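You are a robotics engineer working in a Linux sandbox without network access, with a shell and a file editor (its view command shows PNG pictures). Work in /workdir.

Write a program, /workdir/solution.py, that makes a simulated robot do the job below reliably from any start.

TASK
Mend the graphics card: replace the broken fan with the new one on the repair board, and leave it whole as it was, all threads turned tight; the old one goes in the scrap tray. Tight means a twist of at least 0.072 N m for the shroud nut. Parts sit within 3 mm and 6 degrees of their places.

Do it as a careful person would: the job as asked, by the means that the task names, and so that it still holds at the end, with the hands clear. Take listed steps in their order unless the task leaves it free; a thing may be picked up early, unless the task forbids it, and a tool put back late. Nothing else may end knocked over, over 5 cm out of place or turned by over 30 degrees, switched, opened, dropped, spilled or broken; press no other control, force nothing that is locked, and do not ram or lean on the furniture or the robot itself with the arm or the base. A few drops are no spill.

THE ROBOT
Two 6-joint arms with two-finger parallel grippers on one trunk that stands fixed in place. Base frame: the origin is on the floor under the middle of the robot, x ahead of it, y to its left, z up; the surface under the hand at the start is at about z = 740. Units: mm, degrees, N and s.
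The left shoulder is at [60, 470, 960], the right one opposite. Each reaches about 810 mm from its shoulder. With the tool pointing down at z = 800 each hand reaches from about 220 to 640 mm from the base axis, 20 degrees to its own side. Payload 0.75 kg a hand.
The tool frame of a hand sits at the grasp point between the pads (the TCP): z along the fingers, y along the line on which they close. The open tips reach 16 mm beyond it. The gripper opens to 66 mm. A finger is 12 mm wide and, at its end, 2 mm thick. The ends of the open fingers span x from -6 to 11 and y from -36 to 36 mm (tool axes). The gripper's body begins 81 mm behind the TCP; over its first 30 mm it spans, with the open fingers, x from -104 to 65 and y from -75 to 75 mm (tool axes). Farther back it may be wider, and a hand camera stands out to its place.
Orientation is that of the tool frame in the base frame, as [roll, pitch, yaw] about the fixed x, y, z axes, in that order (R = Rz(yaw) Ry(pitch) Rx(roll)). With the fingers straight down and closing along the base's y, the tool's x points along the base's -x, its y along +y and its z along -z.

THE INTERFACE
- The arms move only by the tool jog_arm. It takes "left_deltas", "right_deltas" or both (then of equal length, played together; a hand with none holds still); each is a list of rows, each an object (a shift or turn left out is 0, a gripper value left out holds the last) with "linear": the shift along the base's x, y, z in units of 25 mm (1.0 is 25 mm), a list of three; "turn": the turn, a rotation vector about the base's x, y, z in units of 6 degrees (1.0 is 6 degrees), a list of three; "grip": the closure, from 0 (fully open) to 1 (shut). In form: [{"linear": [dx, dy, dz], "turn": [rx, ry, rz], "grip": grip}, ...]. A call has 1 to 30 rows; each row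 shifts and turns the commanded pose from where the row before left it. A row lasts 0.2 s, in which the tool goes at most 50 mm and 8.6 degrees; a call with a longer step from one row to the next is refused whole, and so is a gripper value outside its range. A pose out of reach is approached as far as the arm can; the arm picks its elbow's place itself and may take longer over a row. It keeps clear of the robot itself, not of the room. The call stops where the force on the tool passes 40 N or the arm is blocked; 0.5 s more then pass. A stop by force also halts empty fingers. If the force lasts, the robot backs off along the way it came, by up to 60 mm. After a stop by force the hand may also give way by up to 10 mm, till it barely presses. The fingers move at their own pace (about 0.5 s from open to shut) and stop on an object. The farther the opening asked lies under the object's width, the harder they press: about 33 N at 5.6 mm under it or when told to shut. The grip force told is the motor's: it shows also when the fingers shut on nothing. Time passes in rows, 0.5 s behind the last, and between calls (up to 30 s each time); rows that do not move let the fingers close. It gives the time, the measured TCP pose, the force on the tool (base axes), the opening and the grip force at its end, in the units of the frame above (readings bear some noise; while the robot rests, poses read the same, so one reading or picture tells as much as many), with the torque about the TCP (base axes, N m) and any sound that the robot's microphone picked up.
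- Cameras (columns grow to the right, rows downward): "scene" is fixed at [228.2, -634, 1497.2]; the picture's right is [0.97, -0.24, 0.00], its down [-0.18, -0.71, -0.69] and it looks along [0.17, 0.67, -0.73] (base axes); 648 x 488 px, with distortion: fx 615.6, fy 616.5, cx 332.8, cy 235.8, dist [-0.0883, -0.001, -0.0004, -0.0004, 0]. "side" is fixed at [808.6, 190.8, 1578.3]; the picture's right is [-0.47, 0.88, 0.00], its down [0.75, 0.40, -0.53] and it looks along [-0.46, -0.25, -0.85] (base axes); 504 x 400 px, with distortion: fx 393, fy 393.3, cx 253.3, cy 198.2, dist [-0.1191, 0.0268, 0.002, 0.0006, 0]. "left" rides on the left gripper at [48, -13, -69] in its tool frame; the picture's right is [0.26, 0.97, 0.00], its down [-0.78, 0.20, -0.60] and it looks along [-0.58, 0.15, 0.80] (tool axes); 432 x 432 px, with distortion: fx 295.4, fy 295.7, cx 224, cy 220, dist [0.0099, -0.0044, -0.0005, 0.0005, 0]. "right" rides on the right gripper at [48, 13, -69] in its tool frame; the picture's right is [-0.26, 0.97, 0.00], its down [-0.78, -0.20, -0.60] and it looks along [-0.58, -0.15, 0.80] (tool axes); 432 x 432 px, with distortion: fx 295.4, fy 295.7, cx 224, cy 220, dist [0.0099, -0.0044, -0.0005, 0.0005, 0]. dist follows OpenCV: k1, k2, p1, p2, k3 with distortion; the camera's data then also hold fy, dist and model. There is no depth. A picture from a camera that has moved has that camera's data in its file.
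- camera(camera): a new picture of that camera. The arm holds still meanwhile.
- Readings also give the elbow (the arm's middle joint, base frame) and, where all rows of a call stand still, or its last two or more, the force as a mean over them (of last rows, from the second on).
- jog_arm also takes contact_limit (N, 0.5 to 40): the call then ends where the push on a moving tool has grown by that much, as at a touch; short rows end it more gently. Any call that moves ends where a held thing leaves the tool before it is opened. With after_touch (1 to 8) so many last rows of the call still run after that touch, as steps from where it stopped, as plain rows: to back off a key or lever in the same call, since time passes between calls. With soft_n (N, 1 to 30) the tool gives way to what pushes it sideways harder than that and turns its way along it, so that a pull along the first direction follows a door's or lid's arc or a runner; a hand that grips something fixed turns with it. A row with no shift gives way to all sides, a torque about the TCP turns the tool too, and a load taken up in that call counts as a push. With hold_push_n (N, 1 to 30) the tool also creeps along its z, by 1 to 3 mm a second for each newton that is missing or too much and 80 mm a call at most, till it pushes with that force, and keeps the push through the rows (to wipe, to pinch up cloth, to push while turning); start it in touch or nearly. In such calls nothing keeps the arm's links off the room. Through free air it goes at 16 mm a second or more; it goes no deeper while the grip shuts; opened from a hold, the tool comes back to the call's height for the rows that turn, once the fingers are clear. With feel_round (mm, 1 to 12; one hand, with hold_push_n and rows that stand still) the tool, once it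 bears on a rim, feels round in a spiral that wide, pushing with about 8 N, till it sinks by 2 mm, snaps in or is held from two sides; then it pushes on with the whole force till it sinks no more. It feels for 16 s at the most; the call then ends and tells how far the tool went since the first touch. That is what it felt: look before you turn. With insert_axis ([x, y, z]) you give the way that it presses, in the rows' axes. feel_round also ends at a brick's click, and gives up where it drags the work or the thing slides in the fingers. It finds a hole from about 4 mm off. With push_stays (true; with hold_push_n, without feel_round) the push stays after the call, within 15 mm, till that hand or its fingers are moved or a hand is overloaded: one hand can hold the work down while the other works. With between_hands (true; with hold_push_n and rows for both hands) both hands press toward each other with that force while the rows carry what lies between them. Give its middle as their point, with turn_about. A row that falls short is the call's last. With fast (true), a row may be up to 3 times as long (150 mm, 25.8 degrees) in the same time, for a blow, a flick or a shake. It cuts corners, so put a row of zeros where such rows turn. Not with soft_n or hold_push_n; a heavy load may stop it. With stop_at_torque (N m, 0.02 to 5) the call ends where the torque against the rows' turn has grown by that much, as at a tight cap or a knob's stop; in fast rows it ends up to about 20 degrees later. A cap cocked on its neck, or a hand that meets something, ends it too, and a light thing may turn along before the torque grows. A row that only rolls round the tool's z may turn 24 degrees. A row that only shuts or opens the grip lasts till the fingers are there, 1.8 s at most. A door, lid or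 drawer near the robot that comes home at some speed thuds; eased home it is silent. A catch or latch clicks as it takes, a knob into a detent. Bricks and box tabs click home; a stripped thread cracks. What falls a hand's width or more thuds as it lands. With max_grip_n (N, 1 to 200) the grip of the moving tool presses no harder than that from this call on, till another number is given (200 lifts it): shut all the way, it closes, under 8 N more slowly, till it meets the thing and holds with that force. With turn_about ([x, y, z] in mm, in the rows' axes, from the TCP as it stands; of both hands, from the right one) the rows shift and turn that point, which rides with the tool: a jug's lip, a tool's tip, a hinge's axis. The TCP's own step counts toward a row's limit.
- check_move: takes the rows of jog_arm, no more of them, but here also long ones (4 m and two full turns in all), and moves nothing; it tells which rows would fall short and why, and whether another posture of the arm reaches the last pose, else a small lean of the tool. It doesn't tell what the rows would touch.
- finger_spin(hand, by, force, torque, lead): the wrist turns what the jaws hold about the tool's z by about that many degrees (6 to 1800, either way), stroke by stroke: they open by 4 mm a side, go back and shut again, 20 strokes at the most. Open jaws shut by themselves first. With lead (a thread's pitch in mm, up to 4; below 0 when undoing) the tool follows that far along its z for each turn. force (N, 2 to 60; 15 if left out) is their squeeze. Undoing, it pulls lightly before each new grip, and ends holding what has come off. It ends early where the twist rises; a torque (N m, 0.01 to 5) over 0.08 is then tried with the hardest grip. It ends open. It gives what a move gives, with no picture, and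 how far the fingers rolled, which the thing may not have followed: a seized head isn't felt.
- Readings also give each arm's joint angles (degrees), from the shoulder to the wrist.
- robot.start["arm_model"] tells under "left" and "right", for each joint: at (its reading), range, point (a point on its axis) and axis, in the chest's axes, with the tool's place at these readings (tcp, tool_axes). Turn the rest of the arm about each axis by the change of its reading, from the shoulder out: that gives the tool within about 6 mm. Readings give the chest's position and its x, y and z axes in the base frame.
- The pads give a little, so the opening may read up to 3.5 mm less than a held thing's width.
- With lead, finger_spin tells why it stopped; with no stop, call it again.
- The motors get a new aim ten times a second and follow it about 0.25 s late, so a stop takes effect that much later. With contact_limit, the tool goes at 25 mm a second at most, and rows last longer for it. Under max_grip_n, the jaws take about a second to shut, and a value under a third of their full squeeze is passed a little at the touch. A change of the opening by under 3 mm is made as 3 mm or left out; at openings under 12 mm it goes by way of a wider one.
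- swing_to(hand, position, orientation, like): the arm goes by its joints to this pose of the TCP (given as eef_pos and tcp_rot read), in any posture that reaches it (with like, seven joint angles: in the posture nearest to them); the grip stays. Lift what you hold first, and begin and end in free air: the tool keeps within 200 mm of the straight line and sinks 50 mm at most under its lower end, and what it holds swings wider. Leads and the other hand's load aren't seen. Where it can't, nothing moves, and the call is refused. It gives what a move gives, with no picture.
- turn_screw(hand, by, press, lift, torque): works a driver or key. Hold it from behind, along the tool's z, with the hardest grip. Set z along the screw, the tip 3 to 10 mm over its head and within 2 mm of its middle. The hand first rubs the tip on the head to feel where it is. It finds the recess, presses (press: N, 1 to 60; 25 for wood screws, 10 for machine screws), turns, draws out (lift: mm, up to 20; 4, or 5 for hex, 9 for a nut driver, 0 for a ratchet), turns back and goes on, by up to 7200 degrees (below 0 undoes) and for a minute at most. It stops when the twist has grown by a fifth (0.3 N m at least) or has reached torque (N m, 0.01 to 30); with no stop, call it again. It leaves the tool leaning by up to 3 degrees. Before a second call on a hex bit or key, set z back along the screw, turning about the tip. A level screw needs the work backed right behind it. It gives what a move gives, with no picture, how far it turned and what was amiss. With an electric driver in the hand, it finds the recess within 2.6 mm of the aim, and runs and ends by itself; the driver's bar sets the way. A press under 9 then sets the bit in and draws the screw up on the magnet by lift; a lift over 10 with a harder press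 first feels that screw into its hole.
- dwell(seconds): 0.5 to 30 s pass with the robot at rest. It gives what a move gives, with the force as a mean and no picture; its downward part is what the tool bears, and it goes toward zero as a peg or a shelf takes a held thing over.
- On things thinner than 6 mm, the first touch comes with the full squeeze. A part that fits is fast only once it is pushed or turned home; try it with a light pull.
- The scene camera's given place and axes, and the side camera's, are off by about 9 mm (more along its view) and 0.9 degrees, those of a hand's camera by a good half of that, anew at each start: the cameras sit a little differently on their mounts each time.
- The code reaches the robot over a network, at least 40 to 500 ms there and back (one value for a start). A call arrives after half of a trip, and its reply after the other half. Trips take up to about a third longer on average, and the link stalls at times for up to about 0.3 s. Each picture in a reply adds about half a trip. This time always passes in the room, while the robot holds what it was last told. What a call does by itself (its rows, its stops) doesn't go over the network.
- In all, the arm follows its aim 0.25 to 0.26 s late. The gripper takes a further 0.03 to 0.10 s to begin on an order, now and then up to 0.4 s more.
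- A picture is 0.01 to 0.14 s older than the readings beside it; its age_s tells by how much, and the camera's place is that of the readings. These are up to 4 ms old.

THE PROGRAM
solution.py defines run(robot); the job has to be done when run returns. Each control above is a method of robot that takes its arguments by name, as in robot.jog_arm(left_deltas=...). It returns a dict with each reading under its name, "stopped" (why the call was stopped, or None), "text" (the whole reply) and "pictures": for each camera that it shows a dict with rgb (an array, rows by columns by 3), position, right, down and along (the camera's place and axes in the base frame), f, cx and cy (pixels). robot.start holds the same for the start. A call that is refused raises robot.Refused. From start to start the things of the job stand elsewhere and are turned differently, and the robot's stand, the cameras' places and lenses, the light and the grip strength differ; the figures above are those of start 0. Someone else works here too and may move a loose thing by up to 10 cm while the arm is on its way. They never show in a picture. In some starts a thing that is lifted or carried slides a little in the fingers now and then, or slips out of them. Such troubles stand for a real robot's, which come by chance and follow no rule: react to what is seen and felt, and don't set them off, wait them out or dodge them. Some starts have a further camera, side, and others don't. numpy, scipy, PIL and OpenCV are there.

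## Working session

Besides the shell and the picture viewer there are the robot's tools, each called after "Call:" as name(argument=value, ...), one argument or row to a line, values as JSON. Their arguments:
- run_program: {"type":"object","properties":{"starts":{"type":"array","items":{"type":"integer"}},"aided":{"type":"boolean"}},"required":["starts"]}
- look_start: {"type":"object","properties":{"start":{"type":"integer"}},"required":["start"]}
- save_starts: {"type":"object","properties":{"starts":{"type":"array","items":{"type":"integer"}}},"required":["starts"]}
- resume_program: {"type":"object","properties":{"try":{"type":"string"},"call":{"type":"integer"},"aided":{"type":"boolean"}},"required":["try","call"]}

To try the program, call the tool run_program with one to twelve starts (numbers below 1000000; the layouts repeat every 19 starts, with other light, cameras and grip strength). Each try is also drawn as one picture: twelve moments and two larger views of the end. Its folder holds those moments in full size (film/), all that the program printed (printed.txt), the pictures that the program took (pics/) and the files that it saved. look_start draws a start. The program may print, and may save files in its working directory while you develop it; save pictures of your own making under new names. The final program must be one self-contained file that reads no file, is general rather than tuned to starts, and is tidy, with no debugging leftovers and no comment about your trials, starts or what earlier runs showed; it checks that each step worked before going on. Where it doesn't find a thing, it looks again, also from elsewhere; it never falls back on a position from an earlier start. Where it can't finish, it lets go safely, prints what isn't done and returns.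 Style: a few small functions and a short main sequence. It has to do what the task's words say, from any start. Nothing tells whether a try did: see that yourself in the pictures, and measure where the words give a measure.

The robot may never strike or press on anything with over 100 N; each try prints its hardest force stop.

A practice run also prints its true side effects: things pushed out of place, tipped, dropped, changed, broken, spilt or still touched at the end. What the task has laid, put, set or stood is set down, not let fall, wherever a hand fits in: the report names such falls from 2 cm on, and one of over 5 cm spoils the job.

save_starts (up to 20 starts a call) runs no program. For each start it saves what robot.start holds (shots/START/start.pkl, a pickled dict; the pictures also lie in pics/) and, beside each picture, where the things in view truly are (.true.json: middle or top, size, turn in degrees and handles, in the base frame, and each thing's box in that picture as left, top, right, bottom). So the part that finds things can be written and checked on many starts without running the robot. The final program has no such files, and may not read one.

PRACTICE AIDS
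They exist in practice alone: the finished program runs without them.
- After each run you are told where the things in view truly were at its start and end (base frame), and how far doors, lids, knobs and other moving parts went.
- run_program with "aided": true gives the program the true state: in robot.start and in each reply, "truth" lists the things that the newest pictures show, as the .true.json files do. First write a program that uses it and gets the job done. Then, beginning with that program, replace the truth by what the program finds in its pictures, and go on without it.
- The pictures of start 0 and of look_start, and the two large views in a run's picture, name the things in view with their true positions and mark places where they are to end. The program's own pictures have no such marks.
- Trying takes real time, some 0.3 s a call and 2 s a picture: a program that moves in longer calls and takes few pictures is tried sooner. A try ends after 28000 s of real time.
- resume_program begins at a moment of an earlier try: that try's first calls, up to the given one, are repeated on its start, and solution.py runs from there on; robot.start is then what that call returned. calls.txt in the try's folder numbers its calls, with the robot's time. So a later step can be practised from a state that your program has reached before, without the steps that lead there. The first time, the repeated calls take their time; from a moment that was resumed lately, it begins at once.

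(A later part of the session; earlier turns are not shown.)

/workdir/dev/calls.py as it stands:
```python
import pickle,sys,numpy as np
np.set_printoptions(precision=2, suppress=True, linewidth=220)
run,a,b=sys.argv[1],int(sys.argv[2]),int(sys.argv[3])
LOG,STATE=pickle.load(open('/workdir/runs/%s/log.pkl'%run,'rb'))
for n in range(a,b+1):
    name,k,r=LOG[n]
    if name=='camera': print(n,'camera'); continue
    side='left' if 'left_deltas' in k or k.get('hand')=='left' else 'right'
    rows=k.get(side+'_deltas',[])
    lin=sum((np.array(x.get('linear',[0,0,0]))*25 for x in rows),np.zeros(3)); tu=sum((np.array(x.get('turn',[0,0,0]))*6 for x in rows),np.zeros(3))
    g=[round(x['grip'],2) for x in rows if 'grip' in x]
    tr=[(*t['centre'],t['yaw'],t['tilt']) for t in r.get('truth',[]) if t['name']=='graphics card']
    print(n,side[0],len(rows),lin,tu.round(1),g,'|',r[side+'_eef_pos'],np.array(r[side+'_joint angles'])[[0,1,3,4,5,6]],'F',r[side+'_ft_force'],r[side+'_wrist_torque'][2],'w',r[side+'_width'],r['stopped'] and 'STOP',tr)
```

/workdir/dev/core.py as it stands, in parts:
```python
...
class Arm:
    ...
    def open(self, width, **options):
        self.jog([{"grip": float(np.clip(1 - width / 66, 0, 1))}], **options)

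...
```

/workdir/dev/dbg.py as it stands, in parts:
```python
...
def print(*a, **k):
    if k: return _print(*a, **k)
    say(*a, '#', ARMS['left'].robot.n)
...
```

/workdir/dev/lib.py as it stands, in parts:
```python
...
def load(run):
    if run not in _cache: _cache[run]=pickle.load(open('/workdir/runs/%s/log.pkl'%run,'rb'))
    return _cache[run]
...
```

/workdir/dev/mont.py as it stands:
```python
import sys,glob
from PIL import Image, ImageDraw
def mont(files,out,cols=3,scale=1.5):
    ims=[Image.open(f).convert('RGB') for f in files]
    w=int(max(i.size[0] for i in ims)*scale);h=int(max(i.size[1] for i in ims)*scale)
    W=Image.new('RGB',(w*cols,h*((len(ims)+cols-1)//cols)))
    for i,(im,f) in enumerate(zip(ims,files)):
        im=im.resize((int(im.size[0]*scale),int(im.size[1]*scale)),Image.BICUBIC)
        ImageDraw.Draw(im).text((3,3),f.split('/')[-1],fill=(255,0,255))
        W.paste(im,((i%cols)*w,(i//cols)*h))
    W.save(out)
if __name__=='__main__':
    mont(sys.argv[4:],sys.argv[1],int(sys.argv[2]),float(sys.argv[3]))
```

Call:
run_program(
  starts=[100,101,102,103,104,105,106,107,108,109,110,111],
  aided=true,
)

```text
start 100: the program ran to its end; ended at 891 s after 561 calls; force stops 0; side effects: none; picture: runs/022_start100/film.png
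truly, at the start (base frame, mm): fan shroud middle [393.0, 22.0, 783.0], turned -90.0 degrees; fan middle [391.0, 253.0, 754.0], turned 130.0 degrees; fan middle [393.0, -9.0, 780.0], turned -90.0 degrees; shroud nut middle [393.0, 91.0, 799.0], turned -90.0 degrees; shroud nut middle [393.0, -47.0, 799.0], turned -90.0 degrees; broken fan middle [393.0, 53.0, 780.0], turned -90.0 degrees; scrap tray top [453.0, -213.0, 752.0], turned -90.0 degrees; graphics card middle [389.0, 23.0, 777.0], turned -90.0 degrees; scrap tray middle [453.0, -213.0, 760.0], turned -90.0 degrees; repair board middle [413.0, 22.0, 752.0], turned -90.0 degrees; graphics card leaflet middle [731.0, 58.0, 873.0], turned -75.0 degrees
truly, at the end (base frame, mm): fan shroud middle [394.0, 22.0, 783.0], turned -90.0 degrees; fan middle [394.0, 52.0, 780.0], turned -180.0 degrees; fan middle [394.0, -9.0, 780.0], turned -90.0 degrees; shroud nut middle [393.0, 91.0, 799.0], turned 163.0 degrees; shroud nut middle [393.0, -47.0, 799.0], turned -125.0 degrees; broken fan middle [452.0, -213.0, 758.0], turned -90.0 degrees; scrap tray top [453.0, -213.0, 752.0], turned -90.0 degrees; scrap tray middle [453.0, -213.0, 760.0], turned -90.0 degrees; graphics card middle [389.0, 23.0, 777.0], turned -90.0 degrees; repair board middle [413.0, 22.0, 752.0], turned -90.0 degrees; yellow plug middle [562.0, -677.0, 745.0], turned -90.0 degrees
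STEP 0 prepare # 0 t 0 cpu 0
STEP 1 survey # 10 t 10.9 cpu 1
STEP 2 take_off left nut # 40 t 52.2 cpu 13
STEP 3 take_off right nut # 125 t 189.8 cpu 14
STEP 4 take_off shroud # 211 t 327.2 cpu 15
STEP 5 scrap broken fan # 239 t 362.3 cpu 16
STEP 6 install new fan # 271 t 405.6 cpu 19
the new fan is not where it was # 277
STEP 7 install shroud # 317 t 463.9 cpu 25
STEP 8 install left nut # 351 t 504.1 cpu 26
STEP 9 tighten left nut # 378 t 537.4 cpu 27
STEP 10 install right nut # 452 t 687.3 cpu 28
STEP 11 tighten right nut # 487 t 729.3 cpu 29
STEP 12 withdraw # 560 t 888.3 cpu 30
real 988 cpu 29.5

start 101: the program ran to its end; ended at 883 s after 551 calls; force stops 0; side effects: none; picture: runs/022_start101/film.png
truly, at the start (base frame, mm): fan shroud middle [393.0, -78.0, 783.0], turned -90.0 degrees; fan middle [419.0, 149.0, 754.0], turned 145.0 degrees; fan middle [393.0, -109.0, 780.0], turned -90.0 degrees; shroud nut middle [393.0, -9.0, 799.0], turned -90.0 degrees; shroud nut middle [393.0, -147.0, 799.0], turned -90.0 degrees; broken fan middle [393.0, -47.0, 780.0], turned -90.0 degrees; scrap tray top [453.0, -313.0, 752.0], turned -90.0 degrees; graphics card middle [389.0, -77.0, 777.0], turned -90.0 degrees; scrap tray middle [453.0, -313.0, 760.0], turned -90.0 degrees; repair board middle [413.0, -78.0, 752.0], turned -90.0 degrees; graphics card leaflet middle [730.0, 15.0, 873.0], turned -104.0 degrees
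truly, at the end (base frame, mm): fan shroud middle [394.0, -78.0, 783.0], turned -90.0 degrees; fan middle [393.0, -48.0, 780.0], turned 180.0 degrees; fan middle [393.0, -109.0, 780.0], turned -90.0 degrees; shroud nut middle [393.0, -9.0, 799.0], turned -121.0 degrees; shroud nut middle [393.0, -147.0, 799.0], turned -120.0 degrees; broken fan middle [453.0, -313.0, 758.0], turned -90.0 degrees; scrap tray top [453.0, -313.0, 752.0], turned -90.0 degrees; scrap tray middle [453.0, -313.0, 760.0], turned -90.0 degrees; graphics card middle [389.0, -77.0, 777.0], turned -90.0 degrees; repair board middle [413.0, -78.0, 752.0], turned -90.0 degrees; graphics card leaflet middle [730.0, 15.0, 873.0], turned -104.0 degrees; yellow plug middle [562.0, -777.0, 745.0], turned -90.0 degrees
STEP 0 prepare # 0 t 0 cpu 0
STEP 1 survey # 10 t 10.3 cpu 1
STEP 2 take_off left nut # 40 t 53.0 cpu 14
STEP 3 take_off right nut # 125 t 193.3 cpu 15
STEP 4 take_off shroud # 208 t 325.0 cpu 17
STEP 5 scrap broken fan # 233 t 356.2 cpu 18
STEP 6 install new fan # 263 t 393.9 cpu 21
STEP 7 install shroud # 295 t 433.8 cpu 23
STEP 8 install left nut # 334 t 484.4 cpu 25
STEP 9 tighten left nut # 369 t 525.7 cpu 27
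STEP 10 install right nut # 441 t 674.9 cpu 28
STEP 11 tighten right nut # 476 t 714.8 cpu 29
STEP 12 withdraw # 550 t 879.7 cpu 30
real 1006 cpu 29.3

start 102: the program ran to its end; ended at 1018 s after 661 calls; force stops 3, the hardest at 40 N; side effects: none; picture: runs/022_start102/film.png
truly, at the start (base frame, mm): fan shroud middle [393.0, 72.0, 783.0], turned -90.0 degrees; fan middle [348.0, 295.0, 754.0], turned -71.0 degrees; fan middle [393.0, 41.0, 780.0], turned -90.0 degrees; shroud nut middle [393.0, 141.0, 799.0], turned -90.0 degrees; shroud nut middle [393.0, 3.0, 799.0], turned -90.0 degrees; broken fan middle [393.0, 103.0, 780.0], turned -90.0 degrees; scrap tray top [453.0, -163.0, 752.0], turned -90.0 degrees; graphics card middle [389.0, 73.0, 777.0], turned -90.0 degrees; scrap tray middle [453.0, -163.0, 760.0], turned -90.0 degrees; repair board middle [413.0, 72.0, 752.0], turned -90.0 degrees; graphics card leaflet middle [723.0, 119.0, 873.0], turned -78.0 degrees
truly, at the end (base frame, mm): fan shroud middle [390.0, 72.0, 783.0], turned -90.0 degrees; fan middle [390.0, 103.0, 780.0], turned -90.0 degrees; fan middle [390.0, 42.0, 780.0], turned -90.0 degrees; shroud nut middle [390.0, 141.0, 799.0], turned 162.0 degrees; shroud nut middle [391.0, 3.0, 799.0], turned -142.0 degrees; broken fan middle [454.0, -161.0, 758.0], turned -90.0 degrees; scrap tray top [452.0, -162.0, 752.0], turned -90.0 degrees; scrap tray middle [452.0, -162.0, 760.0], turned -90.0 degrees; graphics card middle [386.0, 73.0, 777.0], turned -90.0 degrees; repair board middle [411.0, 73.0, 752.0], turned -90.0 degrees; yellow plug middle [562.0, -627.0, 745.0], turned -90.0 degrees
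STEP 0 prepare # 0 t 0 cpu 0
STEP 1 survey # 10 t 10.2 cpu 1
STEP 2 take_off left nut # 40 t 53.2 cpu 15
STEP 3 take_off right nut # 130 t 195.6 cpu 15
STEP 4 take_off shroud # 214 t 332.1 cpu 17
STEP 5 scrap broken fan # 238 t 362.9 cpu 18
STEP 6 install new fan # 286 t 427.4 cpu 21
STEP 7 install shroud # 318 t 467.2 cpu 23
the shroud is not where it was # 326
the left arm was stopped: stopped in row 4 (left hand): the force on the tool passed its limit at 40 N (the readings are from after the stop); the commanded pose is now the measured one # 342
the left arm was stopped: stopped in row 4 (left hand): the force on the tool passed its limit at 40 N (the readings are from after the stop); the commanded pose is now the measured one # 356
the left arm was stopped: stopped in row 4 (left hand): the force on the tool passed its limit at 40 N (the readings are from after the stop); the commanded pose is now the measured one # 371
STEP 8 install left nut # 431 t 608.8 cpu 30
STEP 9 tighten left nut # 464 t 648.0 cpu 32
STEP 10 install right nut # 535 t 806.6 cpu 32
STEP 11 tighten right nut # 586 t 867.6 cpu 35
STEP 12 withdraw # 660 t 1013.8 cpu 36
real 1144 cpu 35.4

start 103: the program ran to its end; ended at 1080 s after 576 calls; force stops 0; side effects: none; picture: runs/022_start103/film.png
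truly, at the start (base frame, mm): fan shroud middle [343.0, -128.0, 783.0], turned -90.0 degrees; fan middle [292.0, 160.0, 754.0], turned -15.0 degrees; fan middle [343.0, -159.0, 780.0], turned -90.0 degrees; shroud nut middle [343.0, -59.0, 799.0], turned -90.0 degrees; shroud nut middle [343.0, -197.0, 799.0], turned -90.0 degrees; broken fan middle [343.0, -97.0, 780.0], turned -90.0 degrees; scrap tray top [403.0, -363.0, 752.0], turned -90.0 degrees; graphics card middle [339.0, -127.0, 777.0], turned -90.0 degrees; repair board middle [363.0, -128.0, 752.0], turned -90.0 degrees; scrap tray middle [403.0, -363.0, 760.0], turned -90.0 degrees; graphics card leaflet middle [683.0, -17.0, 873.0], turned -90.0 degrees
truly, at the end (base frame, mm): fan shroud middle [342.0, -130.0, 783.0], turned -90.0 degrees; fan middle [342.0, -98.0, 780.0], turned 0.0 degrees; fan middle [343.0, -160.0, 780.0], turned -90.0 degrees; shroud nut middle [343.0, -60.0, 799.0], turned -109.0 degrees; shroud nut middle [343.0, -198.0, 799.0], turned -116.0 degrees; broken fan middle [404.0, -363.0, 758.0], turned -90.0 degrees; scrap tray top [403.0, -363.0, 752.0], turned -90.0 degrees; scrap tray middle [403.0, -363.0, 760.0], turned -90.0 degrees; graphics card middle [339.0, -128.0, 777.0], turned -90.0 degrees; repair board middle [363.0, -128.0, 752.0], turned -90.0 degrees; graphics card leaflet middle [683.0, -17.0, 873.0], turned -90.0 degrees; yellow plug middle [513.0, -827.0, 745.0], turned -90.0 degrees
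STEP 0 prepare # 0 t 0 cpu 0
STEP 1 survey # 10 t 12.6 cpu 1
STEP 2 take_off left nut # 46 t 79.7 cpu 23
STEP 3 take_off right nut # 131 t 243.9 cpu 24
STEP 4 take_off shroud # 217 t 405.6 cpu 25
STEP 5 scrap broken fan # 241 t 443.0 cpu 26
STEP 6 install new fan # 270 t 487.8 cpu 29
STEP 7 install shroud # 309 t 548.0 cpu 33
STEP 8 install left nut # 343 t 602.5 cpu 35
STEP 9 tighten left nut # 373 t 645.2 cpu 37
STEP 10 install right nut # 451 t 827.3 cpu 38
STEP 11 tighten right nut # 479 t 868.5 cpu 39
the right nut is not tight # 552
STEP 12 withdraw # 575 t 1076.5 cpu 41
real 1166 cpu 40.3

start 104: the program ran to its end; ended at 837 s after 561 calls; force stops 0; side effects: none; picture: runs/022_start104/film.png
truly, at the start (base frame, mm): fan shroud middle [343.0, 22.0, 783.0], turned -90.0 degrees; fan middle [365.0, 238.0, 754.0], turned -73.0 degrees; fan middle [343.0, -9.0, 780.0], turned -90.0 degrees; shroud nut middle [343.0, 91.0, 799.0], turned -90.0 degrees; shroud nut middle [343.0, -47.0, 799.0], turned -90.0 degrees; broken fan middle [343.0, 53.0, 780.0], turned -90.0 degrees; scrap tray top [403.0, -213.0, 752.0], turned -90.0 degrees; graphics card middle [339.0, 23.0, 777.0], turned -90.0 degrees; repair board middle [363.0, 22.0, 752.0], turned -90.0 degrees; scrap tray middle [403.0, -213.0, 760.0], turned -90.0 degrees
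truly, at the end (base frame, mm): fan shroud middle [342.0, 22.0, 783.0], turned -90.0 degrees; fan middle [343.0, 52.0, 780.0], turned -90.0 degrees; fan middle [342.0, -9.0, 780.0], turned -90.0 degrees; shroud nut middle [343.0, 90.0, 799.0], turned 176.0 degrees; shroud nut middle [343.0, -48.0, 799.0], turned -112.0 degrees; broken fan middle [404.0, -211.0, 758.0], turned -90.0 degrees; scrap tray top [403.0, -213.0, 752.0], turned -90.0 degrees; scrap tray middle [403.0, -213.0, 760.0], turned -90.0 degrees; graphics card middle [339.0, 22.0, 777.0], turned -90.0 degrees; repair board middle [363.0, 22.0, 752.0], turned -90.0 degrees; yellow plug middle [512.0, -677.0, 745.0], turned -90.0 degrees
STEP 0 prepare # 0 t 0 cpu 0
STEP 1 survey # 10 t 11.3 cpu 1
STEP 2 take_off left nut # 40 t 50.4 cpu 14
STEP 3 take_off right nut # 125 t 177.8 cpu 16
STEP 4 take_off shroud # 212 t 313.0 cpu 17
STEP 5 scrap broken fan # 241 t 347.2 cpu 17
STEP 6 install new fan # 271 t 387.0 cpu 21
STEP 7 install shroud # 307 t 426.9 cpu 22
STEP 8 install left nut # 347 t 470.6 cpu 24
STEP 9 tighten left nut # 376 t 503.0 cpu 26
STEP 10 install right nut # 454 t 645.6 cpu 27
STEP 11 tighten right nut # 485 t 680.7 cpu 28
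STEP 12 withdraw # 560 t 834.1 cpu 29
real 954 cpu 28.1

start 105: the program ran to its end; ended at 934 s after 560 calls; force stops 0; side effects: none; picture: runs/022_start105/film.png
truly, at the start (base frame, mm): fan shroud middle [393.0, 22.0, 783.0], turned -90.0 degrees; fan middle [453.0, 255.0, 754.0], turned -89.0 degrees; fan middle [393.0, -9.0, 780.0], turned -90.0 degrees; shroud nut middle [393.0, 91.0, 799.0], turned -90.0 degrees; shroud nut middle [393.0, -47.0, 799.0], turned -90.0 degrees; broken fan middle [393.0, 53.0, 780.0], turned -90.0 degrees; scrap tray top [453.0, -213.0, 752.0], turned -90.0 degrees; graphics card middle [389.0, 23.0, 777.0], turned -90.0 degrees; scrap tray middle [453.0, -213.0, 760.0], turned -90.0 degrees; repair board middle [413.0, 22.0, 752.0], turned -90.0 degrees
truly, at the end (base frame, mm): fan shroud middle [393.0, 21.0, 783.0], turned -90.0 degrees; fan middle [393.0, 52.0, 780.0], turned -90.0 degrees; fan middle [393.0, -9.0, 780.0], turned -90.0 degrees; shroud nut middle [393.0, 91.0, 799.0], turned 139.0 degrees; shroud nut middle [393.0, -47.0, 799.0], turned -107.0 degrees; broken fan middle [454.0, -211.0, 758.0], turned -91.0 degrees; scrap tray top [453.0, -213.0, 752.0], turned -90.0 degrees; scrap tray middle [453.0, -213.0, 760.0], turned -90.0 degrees; graphics card middle [389.0, 23.0, 777.0], turned -90.0 degrees; repair board middle [413.0, 22.0, 752.0], turned -90.0 degrees; graphics card leaflet middle [739.0, -71.0, 873.0], turned -90.0 degrees
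STEP 0 prepare # 0 t 0 cpu 0
STEP 1 survey # 10 t 10.8 cpu 1
STEP 2 take_off left nut # 41 t 55.6 cpu 13
STEP 3 take_off right nut # 130 t 201.3 cpu 14
STEP 4 take_off shroud # 218 t 348.6 cpu 16
STEP 5 scrap broken fan # 245 t 384.3 cpu 16
STEP 6 install new fan # 275 t 427.4 cpu 20
STEP 7 install shroud # 308 t 470.8 cpu 23
STEP 8 install left nut # 336 t 505.8 cpu 24
STEP 9 tighten left nut # 369 t 546.3 cpu 26
STEP 10 install right nut # 444 t 710.4 cpu 26
STEP 11 tighten right nut # 478 t 755.2 cpu 28
STEP 12 withdraw # 559 t 930.8 cpu 29
real 1028 cpu 28.2

start 106: the program ran to its end; ended at 906 s after 591 calls; force stops 0; side effects: none; picture: runs/022_start106/film.png
truly, at the start (base frame, mm): fan shroud middle [293.0, -28.0, 783.0], turned -90.0 degrees; fan middle [336.0, 174.0, 754.0], turned -84.0 degrees; fan middle [293.0, -59.0, 780.0], turned -90.0 degrees; shroud nut middle [293.0, 41.0, 799.0], turned -90.0 degrees; shroud nut middle [293.0, -97.0, 799.0], turned -90.0 degrees; broken fan middle [293.0, 3.0, 780.0], turned -90.0 degrees; scrap tray top [353.0, -263.0, 752.0], turned -90.0 degrees; scrap tray middle [353.0, -263.0, 760.0], turned -90.0 degrees; graphics card middle [289.0, -27.0, 777.0], turned -90.0 degrees; graphics card leaflet middle [613.0, -99.0, 873.0], turned -85.0 degrees; repair board middle [313.0, -28.0, 752.0], turned -90.0 degrees
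truly, at the end (base frame, mm): fan shroud middle [293.0, -27.0, 783.0], turned -91.0 degrees; fan middle [293.0, 3.0, 780.0], turned -90.0 degrees; fan middle [292.0, -59.0, 780.0], turned -90.0 degrees; shroud nut middle [293.0, 41.0, 799.0], turned -172.0 degrees; shroud nut middle [293.0, -97.0, 799.0], turned -122.0 degrees; broken fan middle [352.0, -262.0, 758.0], turned -90.0 degrees; scrap tray top [353.0, -263.0, 752.0], turned -90.0 degrees; scrap tray middle [353.0, -263.0, 760.0], turned -90.0 degrees; graphics card middle [289.0, -27.0, 777.0], turned -90.0 degrees; repair board middle [313.0, -28.0, 752.0], turned -90.0 degrees; graphics card leaflet middle [613.0, -99.0, 873.0], turned -85.0 degrees; yellow plug middle [462.0, -727.0, 745.0], turned -90.0 degrees
STEP 0 prepare # 0 t 0 cpu 0
STEP 1 survey # 10 t 9.8 cpu 1
STEP 2 take_off left nut # 40 t 50.9 cpu 14
STEP 3 take_off right nut # 123 t 180.5 cpu 15
STEP 4 take_off shroud # 209 t 316.3 cpu 16
STEP 5 scrap broken fan # 234 t 347.8 cpu 19
STEP 6 install new fan # 265 t 384.7 cpu 22
STEP 7 install shroud # 299 t 424.1 cpu 24
STEP 8 install left nut # 341 t 475.7 cpu 26
STEP 9 tighten left nut # 381 t 523.3 cpu 29
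STEP 10 install right nut # 460 t 670.9 cpu 30
STEP 11 tighten right nut # 492 t 709.5 cpu 31
the right nut is not tight # 562
STEP 12 withdraw # 590 t 903.2 cpu 32
real 1043 cpu 31.6

start 107: the program ran to its end; ended at 848 s after 588 calls; force stops 0; side effects: none; picture: runs/022_start107/film.png
truly, at the start (base frame, mm): fan shroud middle [393.0, -28.0, 783.0], turned -90.0 degrees; fan middle [330.0, 203.0, 754.0], turned 46.0 degrees; fan middle [393.0, -59.0, 780.0], turned -90.0 degrees; shroud nut middle [393.0, 41.0, 799.0], turned -90.0 degrees; shroud nut middle [393.0, -97.0, 799.0], turned -90.0 degrees; broken fan middle [393.0, 3.0, 780.0], turned -90.0 degrees; scrap tray top [453.0, -263.0, 752.0], turned -90.0 degrees; graphics card middle [389.0, -27.0, 777.0], turned -90.0 degrees; repair board middle [413.0, -28.0, 752.0], turned -90.0 degrees; scrap tray middle [453.0, -263.0, 760.0], turned -90.0 degrees
truly, at the end (base frame, mm): fan shroud middle [393.0, -29.0, 783.0], turned -91.0 degrees; fan middle [393.0, 4.0, 780.0], turned 90.0 degrees; fan middle [393.0, -59.0, 780.0], turned -90.0 degrees; shroud nut middle [393.0, 41.0, 799.0], turned -177.0 degrees; shroud nut middle [393.0, -97.0, 799.0], turned -114.0 degrees; broken fan middle [454.0, -263.0, 758.0], turned -90.0 degrees; scrap tray top [453.0, -263.0, 752.0], turned -90.0 degrees; scrap tray middle [453.0, -263.0, 760.0], turned -90.0 degrees; graphics card middle [389.0, -27.0, 777.0], turned -90.0 degrees; repair board middle [413.0, -28.0, 752.0], turned -90.0 degrees; graphics card leaflet middle [725.0, 27.0, 873.0], turned -86.0 degrees
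STEP 0 prepare # 0 t 0 cpu 0
the left camera does not show its fingers # 10
STEP 1 survey # 23 t 18.7 cpu 1
STEP 2 take_off left nut # 54 t 59.1 cpu 15
STEP 3 take_off right nut # 143 t 192.9 cpu 16
STEP 4 take_off shroud # 229 t 324.1 cpu 17
STEP 5 scrap broken fan # 257 t 355.7 cpu 18
STEP 6 install new fan # 288 t 391.3 cpu 21
STEP 7 install shroud # 325 t 433.8 cpu 23
STEP 8 install left nut # 365 t 478.7 cpu 24
STEP 9 tighten left nut # 404 t 521.1 cpu 26
STEP 10 install right nut # 482 t 664.5 cpu 26
STEP 11 tighten right nut # 512 t 697.0 cpu 27
STEP 12 withdraw # 587 t 845.4 cpu 28
real 970 cpu 27.4

start 108: the program ran to its end; ended at 923 s after 560 calls; force stops 0; side effects: none; picture: runs/022_start108/film.png
truly, at the start (base frame, mm): fan shroud middle [393.0, -78.0, 783.0], turned -90.0 degrees; fan middle [460.0, 139.0, 754.0], turned 105.0 degrees; fan middle [393.0, -109.0, 780.0], turned -90.0 degrees; shroud nut middle [393.0, -9.0, 799.0], turned -90.0 degrees; shroud nut middle [393.0, -147.0, 799.0], turned -90.0 degrees; broken fan middle [393.0, -47.0, 780.0], turned -90.0 degrees; scrap tray top [453.0, -313.0, 752.0], turned -90.0 degrees; graphics card middle [389.0, -77.0, 777.0], turned -90.0 degrees; repair board middle [413.0, -78.0, 752.0], turned -90.0 degrees; scrap tray middle [453.0, -313.0, 760.0], turned -90.0 degrees
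truly, at the end (base frame, mm): fan shroud middle [393.0, -78.0, 783.0], turned -90.0 degrees; fan middle [393.0, -48.0, 780.0], turned 90.0 degrees; fan middle [392.0, -109.0, 780.0], turned -90.0 degrees; shroud nut middle [393.0, -9.0, 799.0], turned -111.0 degrees; shroud nut middle [393.0, -147.0, 799.0], turned -102.0 degrees; broken fan middle [454.0, -313.0, 758.0], turned -90.0 degrees; scrap tray top [453.0, -313.0, 752.0], turned -90.0 degrees; scrap tray middle [453.0, -313.0, 760.0], turned -90.0 degrees; graphics card middle [389.0, -77.0, 777.0], turned -90.0 degrees; repair board middle [413.0, -78.0, 752.0], turned -90.0 degrees; yellow plug middle [563.0, -777.0, 745.0], turned -90.0 degrees
STEP 0 prepare # 0 t 0 cpu 0
STEP 1 survey # 10 t 11.4 cpu 1
STEP 2 take_off left nut # 40 t 54.7 cpu 14
STEP 3 take_off right nut # 132 t 208.1 cpu 15
STEP 4 take_off shroud # 217 t 348.2 cpu 16
STEP 5 scrap broken fan # 242 t 380.7 cpu 18
STEP 6 install new fan # 272 t 419.1 cpu 20
STEP 7 install shroud # 315 t 473.4 cpu 23
STEP 8 install left nut # 350 t 522.2 cpu 25
STEP 9 tighten left nut # 382 t 560.8 cpu 26
STEP 10 install right nut # 454 t 710.3 cpu 27
STEP 11 tighten right nut # 485 t 748.5 cpu 28
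STEP 12 withdraw # 559 t 919.6 cpu 29
real 1067 cpu 28.2

start 109: the program ran to its end; ended at 973 s after 558 calls; force stops 0; side effects: none; picture: runs/022_start109/film.png
truly, at the start (base frame, mm): fan shroud middle [393.0, 22.0, 783.0], turned -90.0 degrees; fan middle [312.0, 219.0, 754.0], turned -142.0 degrees; fan middle [393.0, -9.0, 780.0], turned -90.0 degrees; shroud nut middle [393.0, 91.0, 799.0], turned -90.0 degrees; shroud nut middle [393.0, -47.0, 799.0], turned -90.0 degrees; broken fan middle [393.0, 53.0, 780.0], turned -90.0 degrees; scrap tray top [453.0, -213.0, 752.0], turned -90.0 degrees; graphics card middle [389.0, 23.0, 777.0], turned -90.0 degrees; scrap tray middle [453.0, -213.0, 760.0], turned -90.0 degrees; repair board middle [413.0, 22.0, 752.0], turned -90.0 degrees; graphics card leaflet middle [711.0, 21.0, 873.0], turned -87.0 degrees
truly, at the end (base frame, mm): fan shroud middle [392.0, 21.0, 783.0], turned -90.0 degrees; fan middle [392.0, 52.0, 780.0], turned -180.0 degrees; fan middle [392.0, -10.0, 780.0], turned -90.0 degrees; shroud nut middle [393.0, 91.0, 799.0], turned 171.0 degrees; shroud nut middle [392.0, -47.0, 799.0], turned -127.0 degrees; broken fan middle [454.0, -212.0, 758.0], turned -90.0 degrees; scrap tray top [453.0, -213.0, 752.0], turned -90.0 degrees; scrap tray middle [453.0, -213.0, 760.0], turned -90.0 degrees; graphics card middle [389.0, 23.0, 777.0], turned -90.0 degrees; repair board middle [413.0, 22.0, 752.0], turned -90.0 degrees; yellow plug middle [562.0, -677.0, 745.0], turned -90.0 degrees
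STEP 0 prepare # 0 t 0 cpu 0
STEP 1 survey # 10 t 11.4 cpu 1
STEP 2 take_off left nut # 40 t 57.5 cpu 14
STEP 3 take_off right nut # 125 t 202.8 cpu 15
STEP 4 take_off shroud # 218 t 365.1 cpu 17
STEP 5 scrap broken fan # 246 t 405.4 cpu 17
STEP 6 install new fan # 280 t 456.8 cpu 21
STEP 7 install shroud # 314 t 502.6 cpu 22
STEP 8 install left nut # 342 t 539.2 cpu 23
STEP 9 tighten left nut # 376 t 582.9 cpu 24
STEP 10 install right nut # 448 t 750.6 cpu 25
STEP 11 tighten right nut # 481 t 796.1 cpu 27
STEP 12 withdraw # 557 t 970.0 cpu 27
real 1076 cpu 26.7

start 110: the program ran to its end; ended at 703 s after 435 calls; force stops 1, the hardest at 40 N; side effects: none; picture: runs/022_start110/film.png
truly, at the start (base frame, mm): fan shroud middle [343.0, 22.0, 783.0], turned -90.0 degrees; fan middle [379.0, 263.0, 754.0], turned -80.0 degrees; fan middle [343.0, -9.0, 780.0], turned -90.0 degrees; shroud nut middle [343.0, 91.0, 799.0], turned -90.0 degrees; shroud nut middle [343.0, -47.0, 799.0], turned -90.0 degrees; broken fan middle [343.0, 53.0, 780.0], turned -90.0 degrees; scrap tray top [403.0, -213.0, 752.0], turned -90.0 degrees; scrap tray middle [403.0, -213.0, 760.0], turned -90.0 degrees; graphics card middle [339.0, 23.0, 777.0], turned -90.0 degrees; repair board middle [363.0, 22.0, 752.0], turned -90.0 degrees; graphics card leaflet middle [651.0, 148.0, 873.0], turned -85.0 degrees
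truly, at the end (base frame, mm): fan shroud middle [438.0, 25.0, 754.0], turned -90.0 degrees; fan middle [379.0, 263.0, 754.0], turned -80.0 degrees; fan middle [342.0, -11.0, 780.0], turned -90.0 degrees; shroud nut middle [344.0, 149.0, 758.0], turned -170.0 degrees; shroud nut middle [344.0, -107.0, 758.0], turned -107.0 degrees; broken fan middle [253.0, 28.0, 754.0], turned -92.0 degrees; scrap tray top [403.0, -213.0, 752.0], turned -90.0 degrees; scrap tray middle [403.0, -213.0, 760.0], turned -90.0 degrees; graphics card leaflet middle [651.0, 148.0, 873.0], turned -85.0 degrees; graphics card middle [339.0, 22.0, 777.0], turned -90.0 degrees; repair board middle [363.0, 22.0, 752.0], turned -90.0 degrees; yellow plug middle [512.0, -677.0, 745.0], turned -90.0 degrees
STEP 0 prepare # 0 t 0 cpu 0
STEP 1 survey # 10 t 10.2 cpu 1
STEP 2 take_off left nut # 40 t 50.7 cpu 14
STEP 3 take_off right nut # 126 t 184.5 cpu 15
STEP 4 take_off shroud # 223 t 332.4 cpu 16
STEP 5 scrap broken fan # 254 t 370.1 cpu 17
the right arm was stopped: stopped in row 2 (right hand): the force on the tool passed its limit at 40 N (the readings are from after the stop); the commanded pose is now the measured one # 283
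the broken fan is not where it was # 295
the broken fan is nowhere to be seen # 342
the broken fan is nowhere to be seen # 385
the broken fan is nowhere to be seen # 431
not done: scrap broken fan # 431
not done: install new fan # 431
not done: install shroud # 431
not done: install left nut # 431
not done: tighten left nut # 431
not done: install right nut # 431
not done: tighten right nut # 431
STEP 6 recover # 431 t 693.7 cpu 144
STEP 7 withdraw # 434 t 700.5 cpu 144
real 801 cpu 143.1

start 111: the program ran to its end; ended at 884 s after 566 calls; force stops 0; side effects: none; picture: runs/022_start111/film.png
truly, at the start (base frame, mm): fan shroud middle [393.0, -28.0, 783.0], turned -90.0 degrees; fan middle [324.0, 187.0, 754.0], turned -175.0 degrees; fan middle [393.0, -59.0, 780.0], turned -90.0 degrees; shroud nut middle [393.0, 41.0, 799.0], turned -90.0 degrees; shroud nut middle [393.0, -97.0, 799.0], turned -90.0 degrees; broken fan middle [393.0, 3.0, 780.0], turned -90.0 degrees; scrap tray top [453.0, -263.0, 752.0], turned -90.0 degrees; graphics card middle [389.0, -27.0, 777.0], turned -90.0 degrees; repair board middle [413.0, -28.0, 752.0], turned -90.0 degrees; scrap tray middle [453.0, -263.0, 760.0], turned -90.0 degrees; graphics card leaflet middle [717.0, -14.0, 873.0], turned -87.0 degrees
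truly, at the end (base frame, mm): fan shroud middle [393.0, -27.0, 783.0], turned -90.0 degrees; fan middle [393.0, 4.0, 780.0], turned 180.0 degrees; fan middle [392.0, -59.0, 780.0], turned -91.0 degrees; shroud nut middle [393.0, 41.0, 799.0], turned 163.0 degrees; shroud nut middle [393.0, -97.0, 799.0], turned -114.0 degrees; broken fan middle [453.0, -263.0, 758.0], turned -90.0 degrees; scrap tray top [453.0, -262.0, 752.0], turned -90.0 degrees; scrap tray middle [453.0, -262.0, 760.0], turned -90.0 degrees; graphics card middle [389.0, -27.0, 777.0], turned -90.0 degrees; repair board middle [413.0, -28.0, 752.0], turned -90.0 degrees; yellow plug middle [563.0, -727.0, 745.0], turned -90.0 degrees
STEP 0 prepare # 0 t 0 cpu 0
STEP 1 survey # 10 t 10.7 cpu 1
STEP 2 take_off left nut # 40 t 51.9 cpu 14
STEP 3 take_off right nut # 122 t 183.5 cpu 15
STEP 4 take_off shroud # 204 t 315.4 cpu 16
STEP 5 scrap broken fan # 229 t 345.2 cpu 16
STEP 6 install new fan # 262 t 385.0 cpu 19
STEP 7 install shroud # 295 t 423.9 cpu 21
STEP 8 install left nut # 335 t 473.8 cpu 22
STEP 9 tighten left nut # 371 t 516.7 cpu 24
STEP 10 install right nut # 448 t 667.7 cpu 25
STEP 11 tighten right nut # 487 t 713.6 cpu 26
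STEP 12 withdraw # 565 t 881.5 cpu 27
real 1030 cpu 26.5
```

```bash
cd /workdir && sed -n '/STEP 5/,/nowhere/p' runs/022_start110/log.txt | cut -c1-230 | head -50; python3 dev/calls.py 022_start110 276 285 | cut -c1-170
```

```text
STEP 5 scrap broken fan # 254 t 370.1 cpu 17
  locate right # 259 True 144 0.64 1 jump [0.26 1.02 0.21 0.05 0.05 0.11]
  refit broken fan # 259 0.57 by [-0.05 -0.19  0.72  0.    0.01 -0.54] at [-0.05 30.81 26.72] [(343, 53, 780, -90, 0)]
  locate right # 263 True 149 0.63 1 jump [-0.13 -0.63  0.51 -0.13  0.07 -0.09]
  refit broken fan # 263 0.53 by [-0.06 -0.41  0.67  0.07 -0.04  0.53] at [-0.12 30.39 27.4 ] [(343, 53, 780, -90, 0)]
  locate right # 267 True 144 0.62 1 jump [ 0.46  0.13  0.53  0.01 -0.09  0.01]
  refit broken fan # 267 0.65 by [ 0.06  0.05 -0.13 -0.01 -0.16 -0.09] at [-0.05 30.44 27.27] [(343, 53, 780, -90, 0)]
  held  broken fan # 269 0.68 by [0.93 1.08 2.24 0.09 0.51 0.21] [(344, 54, 782, -90, 0)]
  held  broken fan # 274 0.86 by [ 0.12  0.02 -0.2  -0.36 -0.28 -0.07] [(346, 57, 814, -90, 1)]
  locate right # 274 False 30 0.79 1 jump [0. 0. 0. 0. 0. 0.]
  # 283 jog_arm {} ['stopped in row 2 (right hand): the force on the tool passed its limit at 40 N (the readings are from after the stop); the commanded pose is now the measured one']
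the right arm was stopped: stopped in row 2 (right hand): the force on the tool passed its limit at 40 N (the readings are from after the stop); the commanded pose is now the measured one # 283
  held  broken fan # 285 0.13 by [-0.37 -0.17 -0.18 -1.51 -0.17 -1.63] [(340, 34, 808, -89, 3)]
  locate right # 285 False 27 0.31 7 jump [0. 0. 0. 0. 0. 0.]
  held  broken fan # 287 0.13 by [0.97 0.5  2.34 0.26 0.15 0.4 ] [(255, 31, 802, -92, 1)]
  locate right # 287 True 71 0.90 1 jump [-1.26  1.37 -0.26  0.    0.01  0.25]
pressed right # 291 load [-90.72  -7.18  -3.79  -0.39   0.29   0.01] roll -21.8 w 49.5 F [1.5, 1.7, 3.2] 0.0 [(254, 30, 757, -92, 1)]
  locate right # 295 True 59 0.78 1 jump [ 0.47  0.15 -0.32  0.01 -0.   -0.03]
  refit broken fan # 295 0.08 by [-0.17  0.14  0.63  0.16  0.2   1.16] at [-90.89  -7.04  -3.15] [(253, 28, 754, -92, 0)]
the broken fan is not where it was # 295
  refit broken fan # 308 0.54 by [-0.85 -0.53  0.85  0.67 -0.13 -1.94] at [-89.85   6.47   0.85] [(253, 28, 754, -92, 0)]
  refit broken fan # 312 0.64 by [-0.29  0.29 -0.03  0.36 -0.58 -1.48] at [-89.29   6.29  -0.03] [(253, 28, 754, -92, 0)]
  refit broken fan # 314 0.55 by [-1.38  1.29  1.27 -0.94  0.47 -1.38] at [-90.65   7.6    1.23] [(253, 28, 754, -92, 0)]
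  refit broken fan # 318 0.63 by [-0.17  0.37  0.11 -0.37  0.1  -1.49] at [-89.17   6.37   0.11] [(253, 28, 754, -92, 0)]
  refit broken fan # 320 0.62 by [-0.87 -0.71  1.69  1.73  0.05 -0.19] at [-90.06   5.7    1.8 ] [(253, 28, 754, -92, 0)]
  refit broken fan # 323 0.73 by [-3.72  2.66  0.7   0.33 -1.43  7.33] at [-89.2    6.26   0.7 ] [(253, 28, 754, -92, 0)]
  refit broken fan # 325 0.60 by [-0.48  0.1   1.54  1.26  0.54  0.54] at [-89.71   6.38   2.23] [(253, 28, 754, -92, 0)]
  refit broken fan # 328 0.78 by [-3.95  1.3   0.82 -0.97  1.02 -5.41] at [-89.05   5.95   0.82] [(253, 28, 754, -92, 0)]
  refit broken fan # 330 0.62 by [-1.27 -0.49  0.63  2.17 -0.27 -1.03] at [-90.31   5.48   1.48] [(253, 28, 754, -92, 0)]
  refit broken fan # 342 0.53 by [-1.24  0.34 -0.4   0.66  2.23  2.85] at [-87.16   5.55  -0.4 ] [(253, 28, 754, -92, 0)]
the broken fan is nowhere to be seen # 342
276 r 3 [ 11.   -45.64  -0.19] [-0.1 -0.4 -0. ] [] | [341.8, 27.2, 833.0] [ 59.2  46.   62.6   3.9  62.8 -31.6] F [7.3, 23.5, 5.4] -0.17 w 49.1 None [(339.0, 12.0, 804.0,
277 r 3 [  0.07 -10.85 -20.37] [-2.7  1.2  0.1] [] | [341.5, 26.7, 833.1] [ 59.2  45.8  62.9   4.   62.6 -32.2] F [5.1, 21.0, 10.5] -0.24 w 49.1 None [(339.0, 12.0, 804.0
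278 r 3 [ 1.08 -6.96 -6.9 ] [-1.4  0.4  0.1] [] | [341.9, 26.5, 831.9] [ 59.2  46.1  62.6   3.7  63.  -33.1] F [-1.0, 13.3, 13.2] -0.26 w 49.3 None [(339.0, 12.0, 804.0, 
279 r 3 [ 0.9  -6.08 -6.32] [-1.1  0.5 -0.3] [] | [341.7, 24.8, 830.3] [ 59.3  46.   63.    3.5  62.8 -33.2] F [7.2, 26.9, 15.5] -0.26 w 50.2 None [(339.0, 12.0, 804.0, -
280 r 3 [ 0.58 -5.83 -6.2 ] [-1.   0.5 -0.3] [] | [341.3, 17.1, 818.1] [ 59.   47.1  63.2   3.1  63.8 -33.2] F [6.1, 29.6, 13.0] -0.35 w 50.4 None [(339.0, 15.0, 799.0, -
281 r 2 [ 1.5  -3.8  -2.31] [-0.4  0.3 -0.4] [] | [340.8, 16.9, 817.4] [ 59.   47.1  63.4   3.2  63.7 -33.2] F [6.6, 30.7, 13.8] -0.18 w 49.5 None [(339.0, 15.0, 798.0, -
282 r 2 [ 1.65 -3.73 -2.06] [-0.4  0.2 -0.4] [] | [340.7, 16.7, 817.4] [ 59.   47.2  63.1   3.2  64.  -33.2] F [1.7, 23.0, 13.6] -0.13 w 49.5 None [(339.0, 15.0, 798.0, -
283 r 2 [ 1.8  -3.43 -1.94] [-0.3  0.1 -0.3] [] | [339.7, 18.4, 816.4] [ 59.2  47.2  63.3   3.2  63.4 -33.1] F [0.4, 2.1, -0.5] -0.05 w 49.5 STOP [(338.0, 16.0, 795.0, -9
284 r 2 [ -3.2   -4.68 -17.87] [-1.2  0.8  0. ] [] | [339.3, 20.8, 815.2] [ 59.3  47.3  63.5   3.3  62.6 -33.3] F [2.9, 7.9, 5.0] 0.04 w 49.5 None [(339.0, 22.0, 777.0, -
285 camera
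```

```bash
cd /workdir && sed -n '/STEP 7/,/STEP 8/p' runs/022_start102/log.txt | cut -c1-200 | head -48
```

```text
STEP 7 install shroud # 318 t 467.2 cpu 23
  locate left # 321 True 36 0.78 1 jump [ 0.2   0.01  0.53 -0.03 -0.04  0.04]
  refit shroud # 321 1.00 by [ 0.28  1.73  1.31  0.05 -0.08  0.1 ] at [96.71  5.83  0.75] [(489, 77, 754, -90, 0)]
  locate left # 326 False 0 0.00 7 jump [0. 0. 0. 0. 0. 0.]
  refit shroud # 326 0.01 by [-0.81  0.27 -0.02 -0.   -0.01 -0.44] at [95.9   6.1   0.74] [(469, 134, 754, -90, 0)]
the shroud is not where it was # 326
  refit shroud # 332 1.00 by [-0.31  0.98  1.52  0.25  0.27  0.17] at [76.69 61.98  1.52] [(469, 134, 754, -90, 0)]
  refit shroud # 334 1.00 by [ 0.65 -0.47  0.24 -0.18  0.15  0.09] at [77.34 61.52  1.76] [(469, 134, 754, -90, 0)]
  locate left # 337 True 145 0.86 1 jump [ 0.03  0.6  -1.05  0.07  0.05  0.16]
  refit shroud # 337 1.00 by [-1.39  1.32 -1.52 -0.03 -0.02  0.09] at [75.94 62.83  0.25] [(469, 134, 754, -90, 0)]
  locate left # 339 True 47 0.82 1 jump [-0.44  0.92 -0.27 -0.01  0.01  0.09]
  refit shroud # 339 1.00 by [-0.18  0.16 -0.69 -0.25  0.01  0.07] at [75.76 63.   -0.44] [(469, 134, 754, -90, 0)]
  # 342 jog_arm {} ['stopped in row 4 (left hand): the force on the tool passed its limit at 40 N (the readings are from after the stop); the commanded pose is now the measured one']
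the left arm was stopped: stopped in row 4 (left hand): the force on the tool passed its limit at 40 N (the readings are from after the stop); the commanded pose is now the measured one # 342
  locate left # 350 True 109 0.80 1 jump [-0.87 -0.   -0.34  0.06  0.11 -0.04]
  refit shroud # 350 1.00 by [ 0.13 -0.27  0.37  0.12 -0.09 -0.02] at [75.89 62.73 -0.08] [(469, 134, 754, -90, 0)]
  locate left # 354 True 34 0.74 1 jump [ 0.48 -0.01  0.12 -0.06 -0.03  0.05]
  refit shroud # 354 1.00 by [-0.18  0.35 -0.37 -0.11  0.03  0.06] at [75.71 63.08 -0.45] [(469, 134, 754, -90, 0)]
  # 356 jog_arm {} ['stopped in row 4 (left hand): the force on the tool passed its limit at 40 N (the readings are from after the stop); the commanded pose is now the measured one']
the left arm was stopped: stopped in row 4 (left hand): the force on the tool passed its limit at 40 N (the readings are from after the stop); the commanded pose is now the measured one # 356
  locate left # 363 True 110 0.81 1 jump [ 0.15 -0.53  0.09 -0.02 -0.04 -0.07]
  refit shroud # 363 1.00 by [-0.1  -0.5  -0.05  0.04  0.03 -0.05] at [75.61 62.58 -0.5 ] [(469, 134, 754, -90, 0)]
  locate left # 369 True 35 0.71 1 jump [-0.48  1.02 -0.51  0.01  0.04  0.11]
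  refit shroud # 369 1.00 by [ 0.09  0.41  0.01 -0.05  0.01  0.08] at [75.7  62.98 -0.49] [(469, 134, 754, -90, 0)]
  # 371 jog_arm {} ['stopped in row 4 (left hand): the force on the tool passed its limit at 40 N (the readings are from after the stop); the commanded pose is now the measured one']
the left arm was stopped: stopped in row 4 (left hand): the force on the tool passed its limit at 40 N (the readings are from after the stop); the commanded pose is now the measured one # 371
  locate left # 378 True 99 0.75 1 jump [ 0.01 -0.51  0.14 -0.04 -0.03 -0.06]
  refit shroud # 378 1.00 by [ 0.13 -0.1   0.38  0.03  0.04  0.03] at [75.83 62.89 -0.11] [(469, 134, 754, -90, 0)]
  locate left # 383 True 39 0.75 1 jump [ 0.12  0.26  0.27 -0.05 -0.04  0.05]
  refit shroud # 383 1.00 by [-0.14  0.1  -0.41 -0.12 -0.09 -0.04] at [75.68 62.98 -0.52] [(469, 134, 754, -90, 0)]
  go left [75.8  63.08 18.48] (1, 5) calls 14 miss [-3.33 -1.39 -1.38  0.15  0.37 -0.34] # 397
  locate left # 398 False 15 0.94 1 jump [0. 0. 0. 0. 0. 0.]
  refit shroud # 398 1.00 by [ 0.61 -0.16 -0.35 -0.07  0.    0.06] at [76.29 62.82 -0.87] [(470, 134, 754, -90, 0)]
  held  shroud # 400 1.00 by [ 0.02  0.14  0.16  0.06 -0.08 -0.1 ] [(470, 134, 755, -90, 0)]
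  held  shroud # 409 1.00 by [-0.04  0.13 -0.06 -0.15 -0.12 -0.1 ] [(464, 133, 798, -91, 1)]
  locate left # 409 True 47 0.65 7 jump [ 2.74 -0.86  0.21 -0.13 -0.24 -0.  ]
  held  shroud # 414 0.99 by [ 0.07 -0.25 -0.11  0.03 -0.11  0.07] [(388, 71, 809, -90, 0)]
  locate left # 414 True 128 0.70 1 jump [ 0.02 -0.   -0.19  0.32  0.11 -0.49]
  held  shroud # 418 1.00 by [ 0.   -0.02  0.01  0.01  0.06  0.01] [(391, 71, 798, -90, 0)]
  locate left # 418 True 114 0.67 1 jump [ 0.32 -0.24  0.13 -0.01 -0.04  0.01]
pressed left # 424 load [ 0.95 -0.95 27.39 -0.14 -0.13 -0.01] roll 38.7 w 57.4 F [-0.6, 1.0, 11.4] -0.02 [(391, 71, 782, -90, 0)]
  held  shroud # 425 0.99 by [-0.01  0.06  0.17 -0.13 -0.09 -0.02] [(391, 71, 782, -90, 0)]
  locate left # 425 True 85 1.00 1 jump [-0.1   0.1   0.52  0.06  0.23 -0.  ]
  locate left # 429 True 137 0.99 1 jump [-0.19 -0.18 -0.85  0.02  0.07 -0.11]
  refit shroud # 429 0.99 by [-0.03  0.02  0.11  0.11  0.22  0.05] at [ 0.73 -0.75 28.19] [(392, 71, 783, -90, 0)]
STEP 8 install left nut # 431 t 608.8 cpu 30
```

```bash
cd /workdir && python3 - <<'EOF'
import pickle
LOG,STATE=pickle.load(open('/workdir/runs/022_start110/log.pkl','rb'))
for n in range(266,286):
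    r=LOG[n][2]
    print(n, LOG[n][0], r.get('right_eef_pos'), r.get('right_ft_force'), r.get('right_width'), [(t['name'][:6],[int(v) for v in t['centre']],int(t['yaw']),t['tilt']) for t in r['truth'] if t['name'] in('broken fan','graphics card')])
EOF
python3 dev/mont.py dev/o.png 3 1.1 runs/022_start110/n0267.jpg runs/022_start110/n0269.jpg runs/022_start110/n0274.jpg runs/022_start110/n0312.jpg runs/022_start102/n0339.jpg runs/022_start102/n0398.jpg
```

```text
266 jog_arm [341.9, 55.4, 794.0] [-2.8, -5.6, -2.0] 61.6 [('broken', [343, 53, 780], -90, 0), ('graphi', [339, 23, 777], -90, 0)]
267 camera None None None [('broken', [343, 53, 780], -90, 0), ('graphi', [339, 23, 777], -90, 0)]
268 jog_arm [342.1, 56.3, 796.9] [-5.4, -9.9, 0.4] 49.1 [('broken', [344, 54, 782], -90, 0), ('graphi', [339, 23, 777], -90, 0)]
269 camera None None None [('broken', [344, 54, 782], -90, 0), ('graphi', [339, 23, 777], -90, 0)]
270 jog_arm [342.5, 56.8, 800.6] [9.9, 17.2, -3.7] 49.1 [('broken', [344, 55, 786], -90, 0), ('graphi', [339, 23, 777], -90, 0)]
271 jog_arm [341.0, 54.2, 816.1] [1.7, 2.5, -4.6] 49.1 [('broken', [343, 52, 801], -90, 1), ('graphi', [339, 23, 777], -90, 0)]
272 jog_arm [343.2, 58.6, 830.4] [3.5, 5.5, -2.3] 49.1 [('broken', [345, 56, 816], -90, 0), ('graphi', [339, 23, 777], -90, 0)]
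273 jog_arm [343.8, 59.2, 828.6] [0.4, 1.9, -1.6] 49.1 [('broken', [346, 57, 814], -90, 1), ('graphi', [339, 23, 777], -90, 0)]
274 camera None None None [('broken', [346, 57, 814], -90, 1), ('graphi', [339, 23, 777], -90, 0)]
275 jog_arm [344.9, 46.6, 809.3] [10.5, 17.1, -2.9] 49.1 [('broken', [346, 44, 795], -90, 1), ('graphi', [339, 23, 777], -90, 0)]
276 jog_arm [341.8, 27.2, 833.0] [7.3, 23.5, 5.4] 49.1 [('broken', [344, 26, 818], -90, 5), ('graphi', [339, 12, 804], -90, 19)]
277 jog_arm [341.5, 26.7, 833.1] [5.1, 21.0, 10.5] 49.1 [('broken', [344, 26, 818], -90, 5), ('graphi', [339, 12, 804], -90, 19)]
278 jog_arm [341.9, 26.5, 831.9] [-1.0, 13.3, 13.2] 49.3 [('broken', [344, 26, 818], -90, 4), ('graphi', [339, 12, 804], -90, 19)]
279 jog_arm [341.7, 24.8, 830.3] [7.2, 26.9, 15.5] 50.2 [('broken', [344, 26, 817], -90, 4), ('graphi', [339, 12, 804], -90, 19)]
280 jog_arm [341.3, 17.1, 818.1] [6.1, 29.6, 13.0] 50.4 [('broken', [343, 30, 811], -90, 2), ('graphi', [339, 15, 799], -90, 15)]
281 jog_arm [340.8, 16.9, 817.4] [6.6, 30.7, 13.8] 49.5 [('broken', [343, 30, 811], -90, 2), ('graphi', [339, 15, 798], -90, 15)]
282 jog_arm [340.7, 16.7, 817.4] [1.7, 23.0, 13.6] 49.5 [('broken', [342, 30, 811], -90, 2), ('graphi', [339, 15, 798], -90, 15)]
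283 jog_arm [339.7, 18.4, 816.4] [0.4, 2.1, -0.5] 49.5 [('broken', [341, 31, 810], -90, 3), ('graphi', [338, 16, 795], -90, 13)]
284 jog_arm [339.3, 20.8, 815.2] [2.9, 7.9, 5.0] 49.5 [('broken', [341, 34, 809], -89, 3), ('graphi', [339, 22, 777], -90, 0)]
285 camera None None None [('broken', [340, 34, 808], -89, 3), ('graphi', [339, 22, 777], -90, 0)]
```

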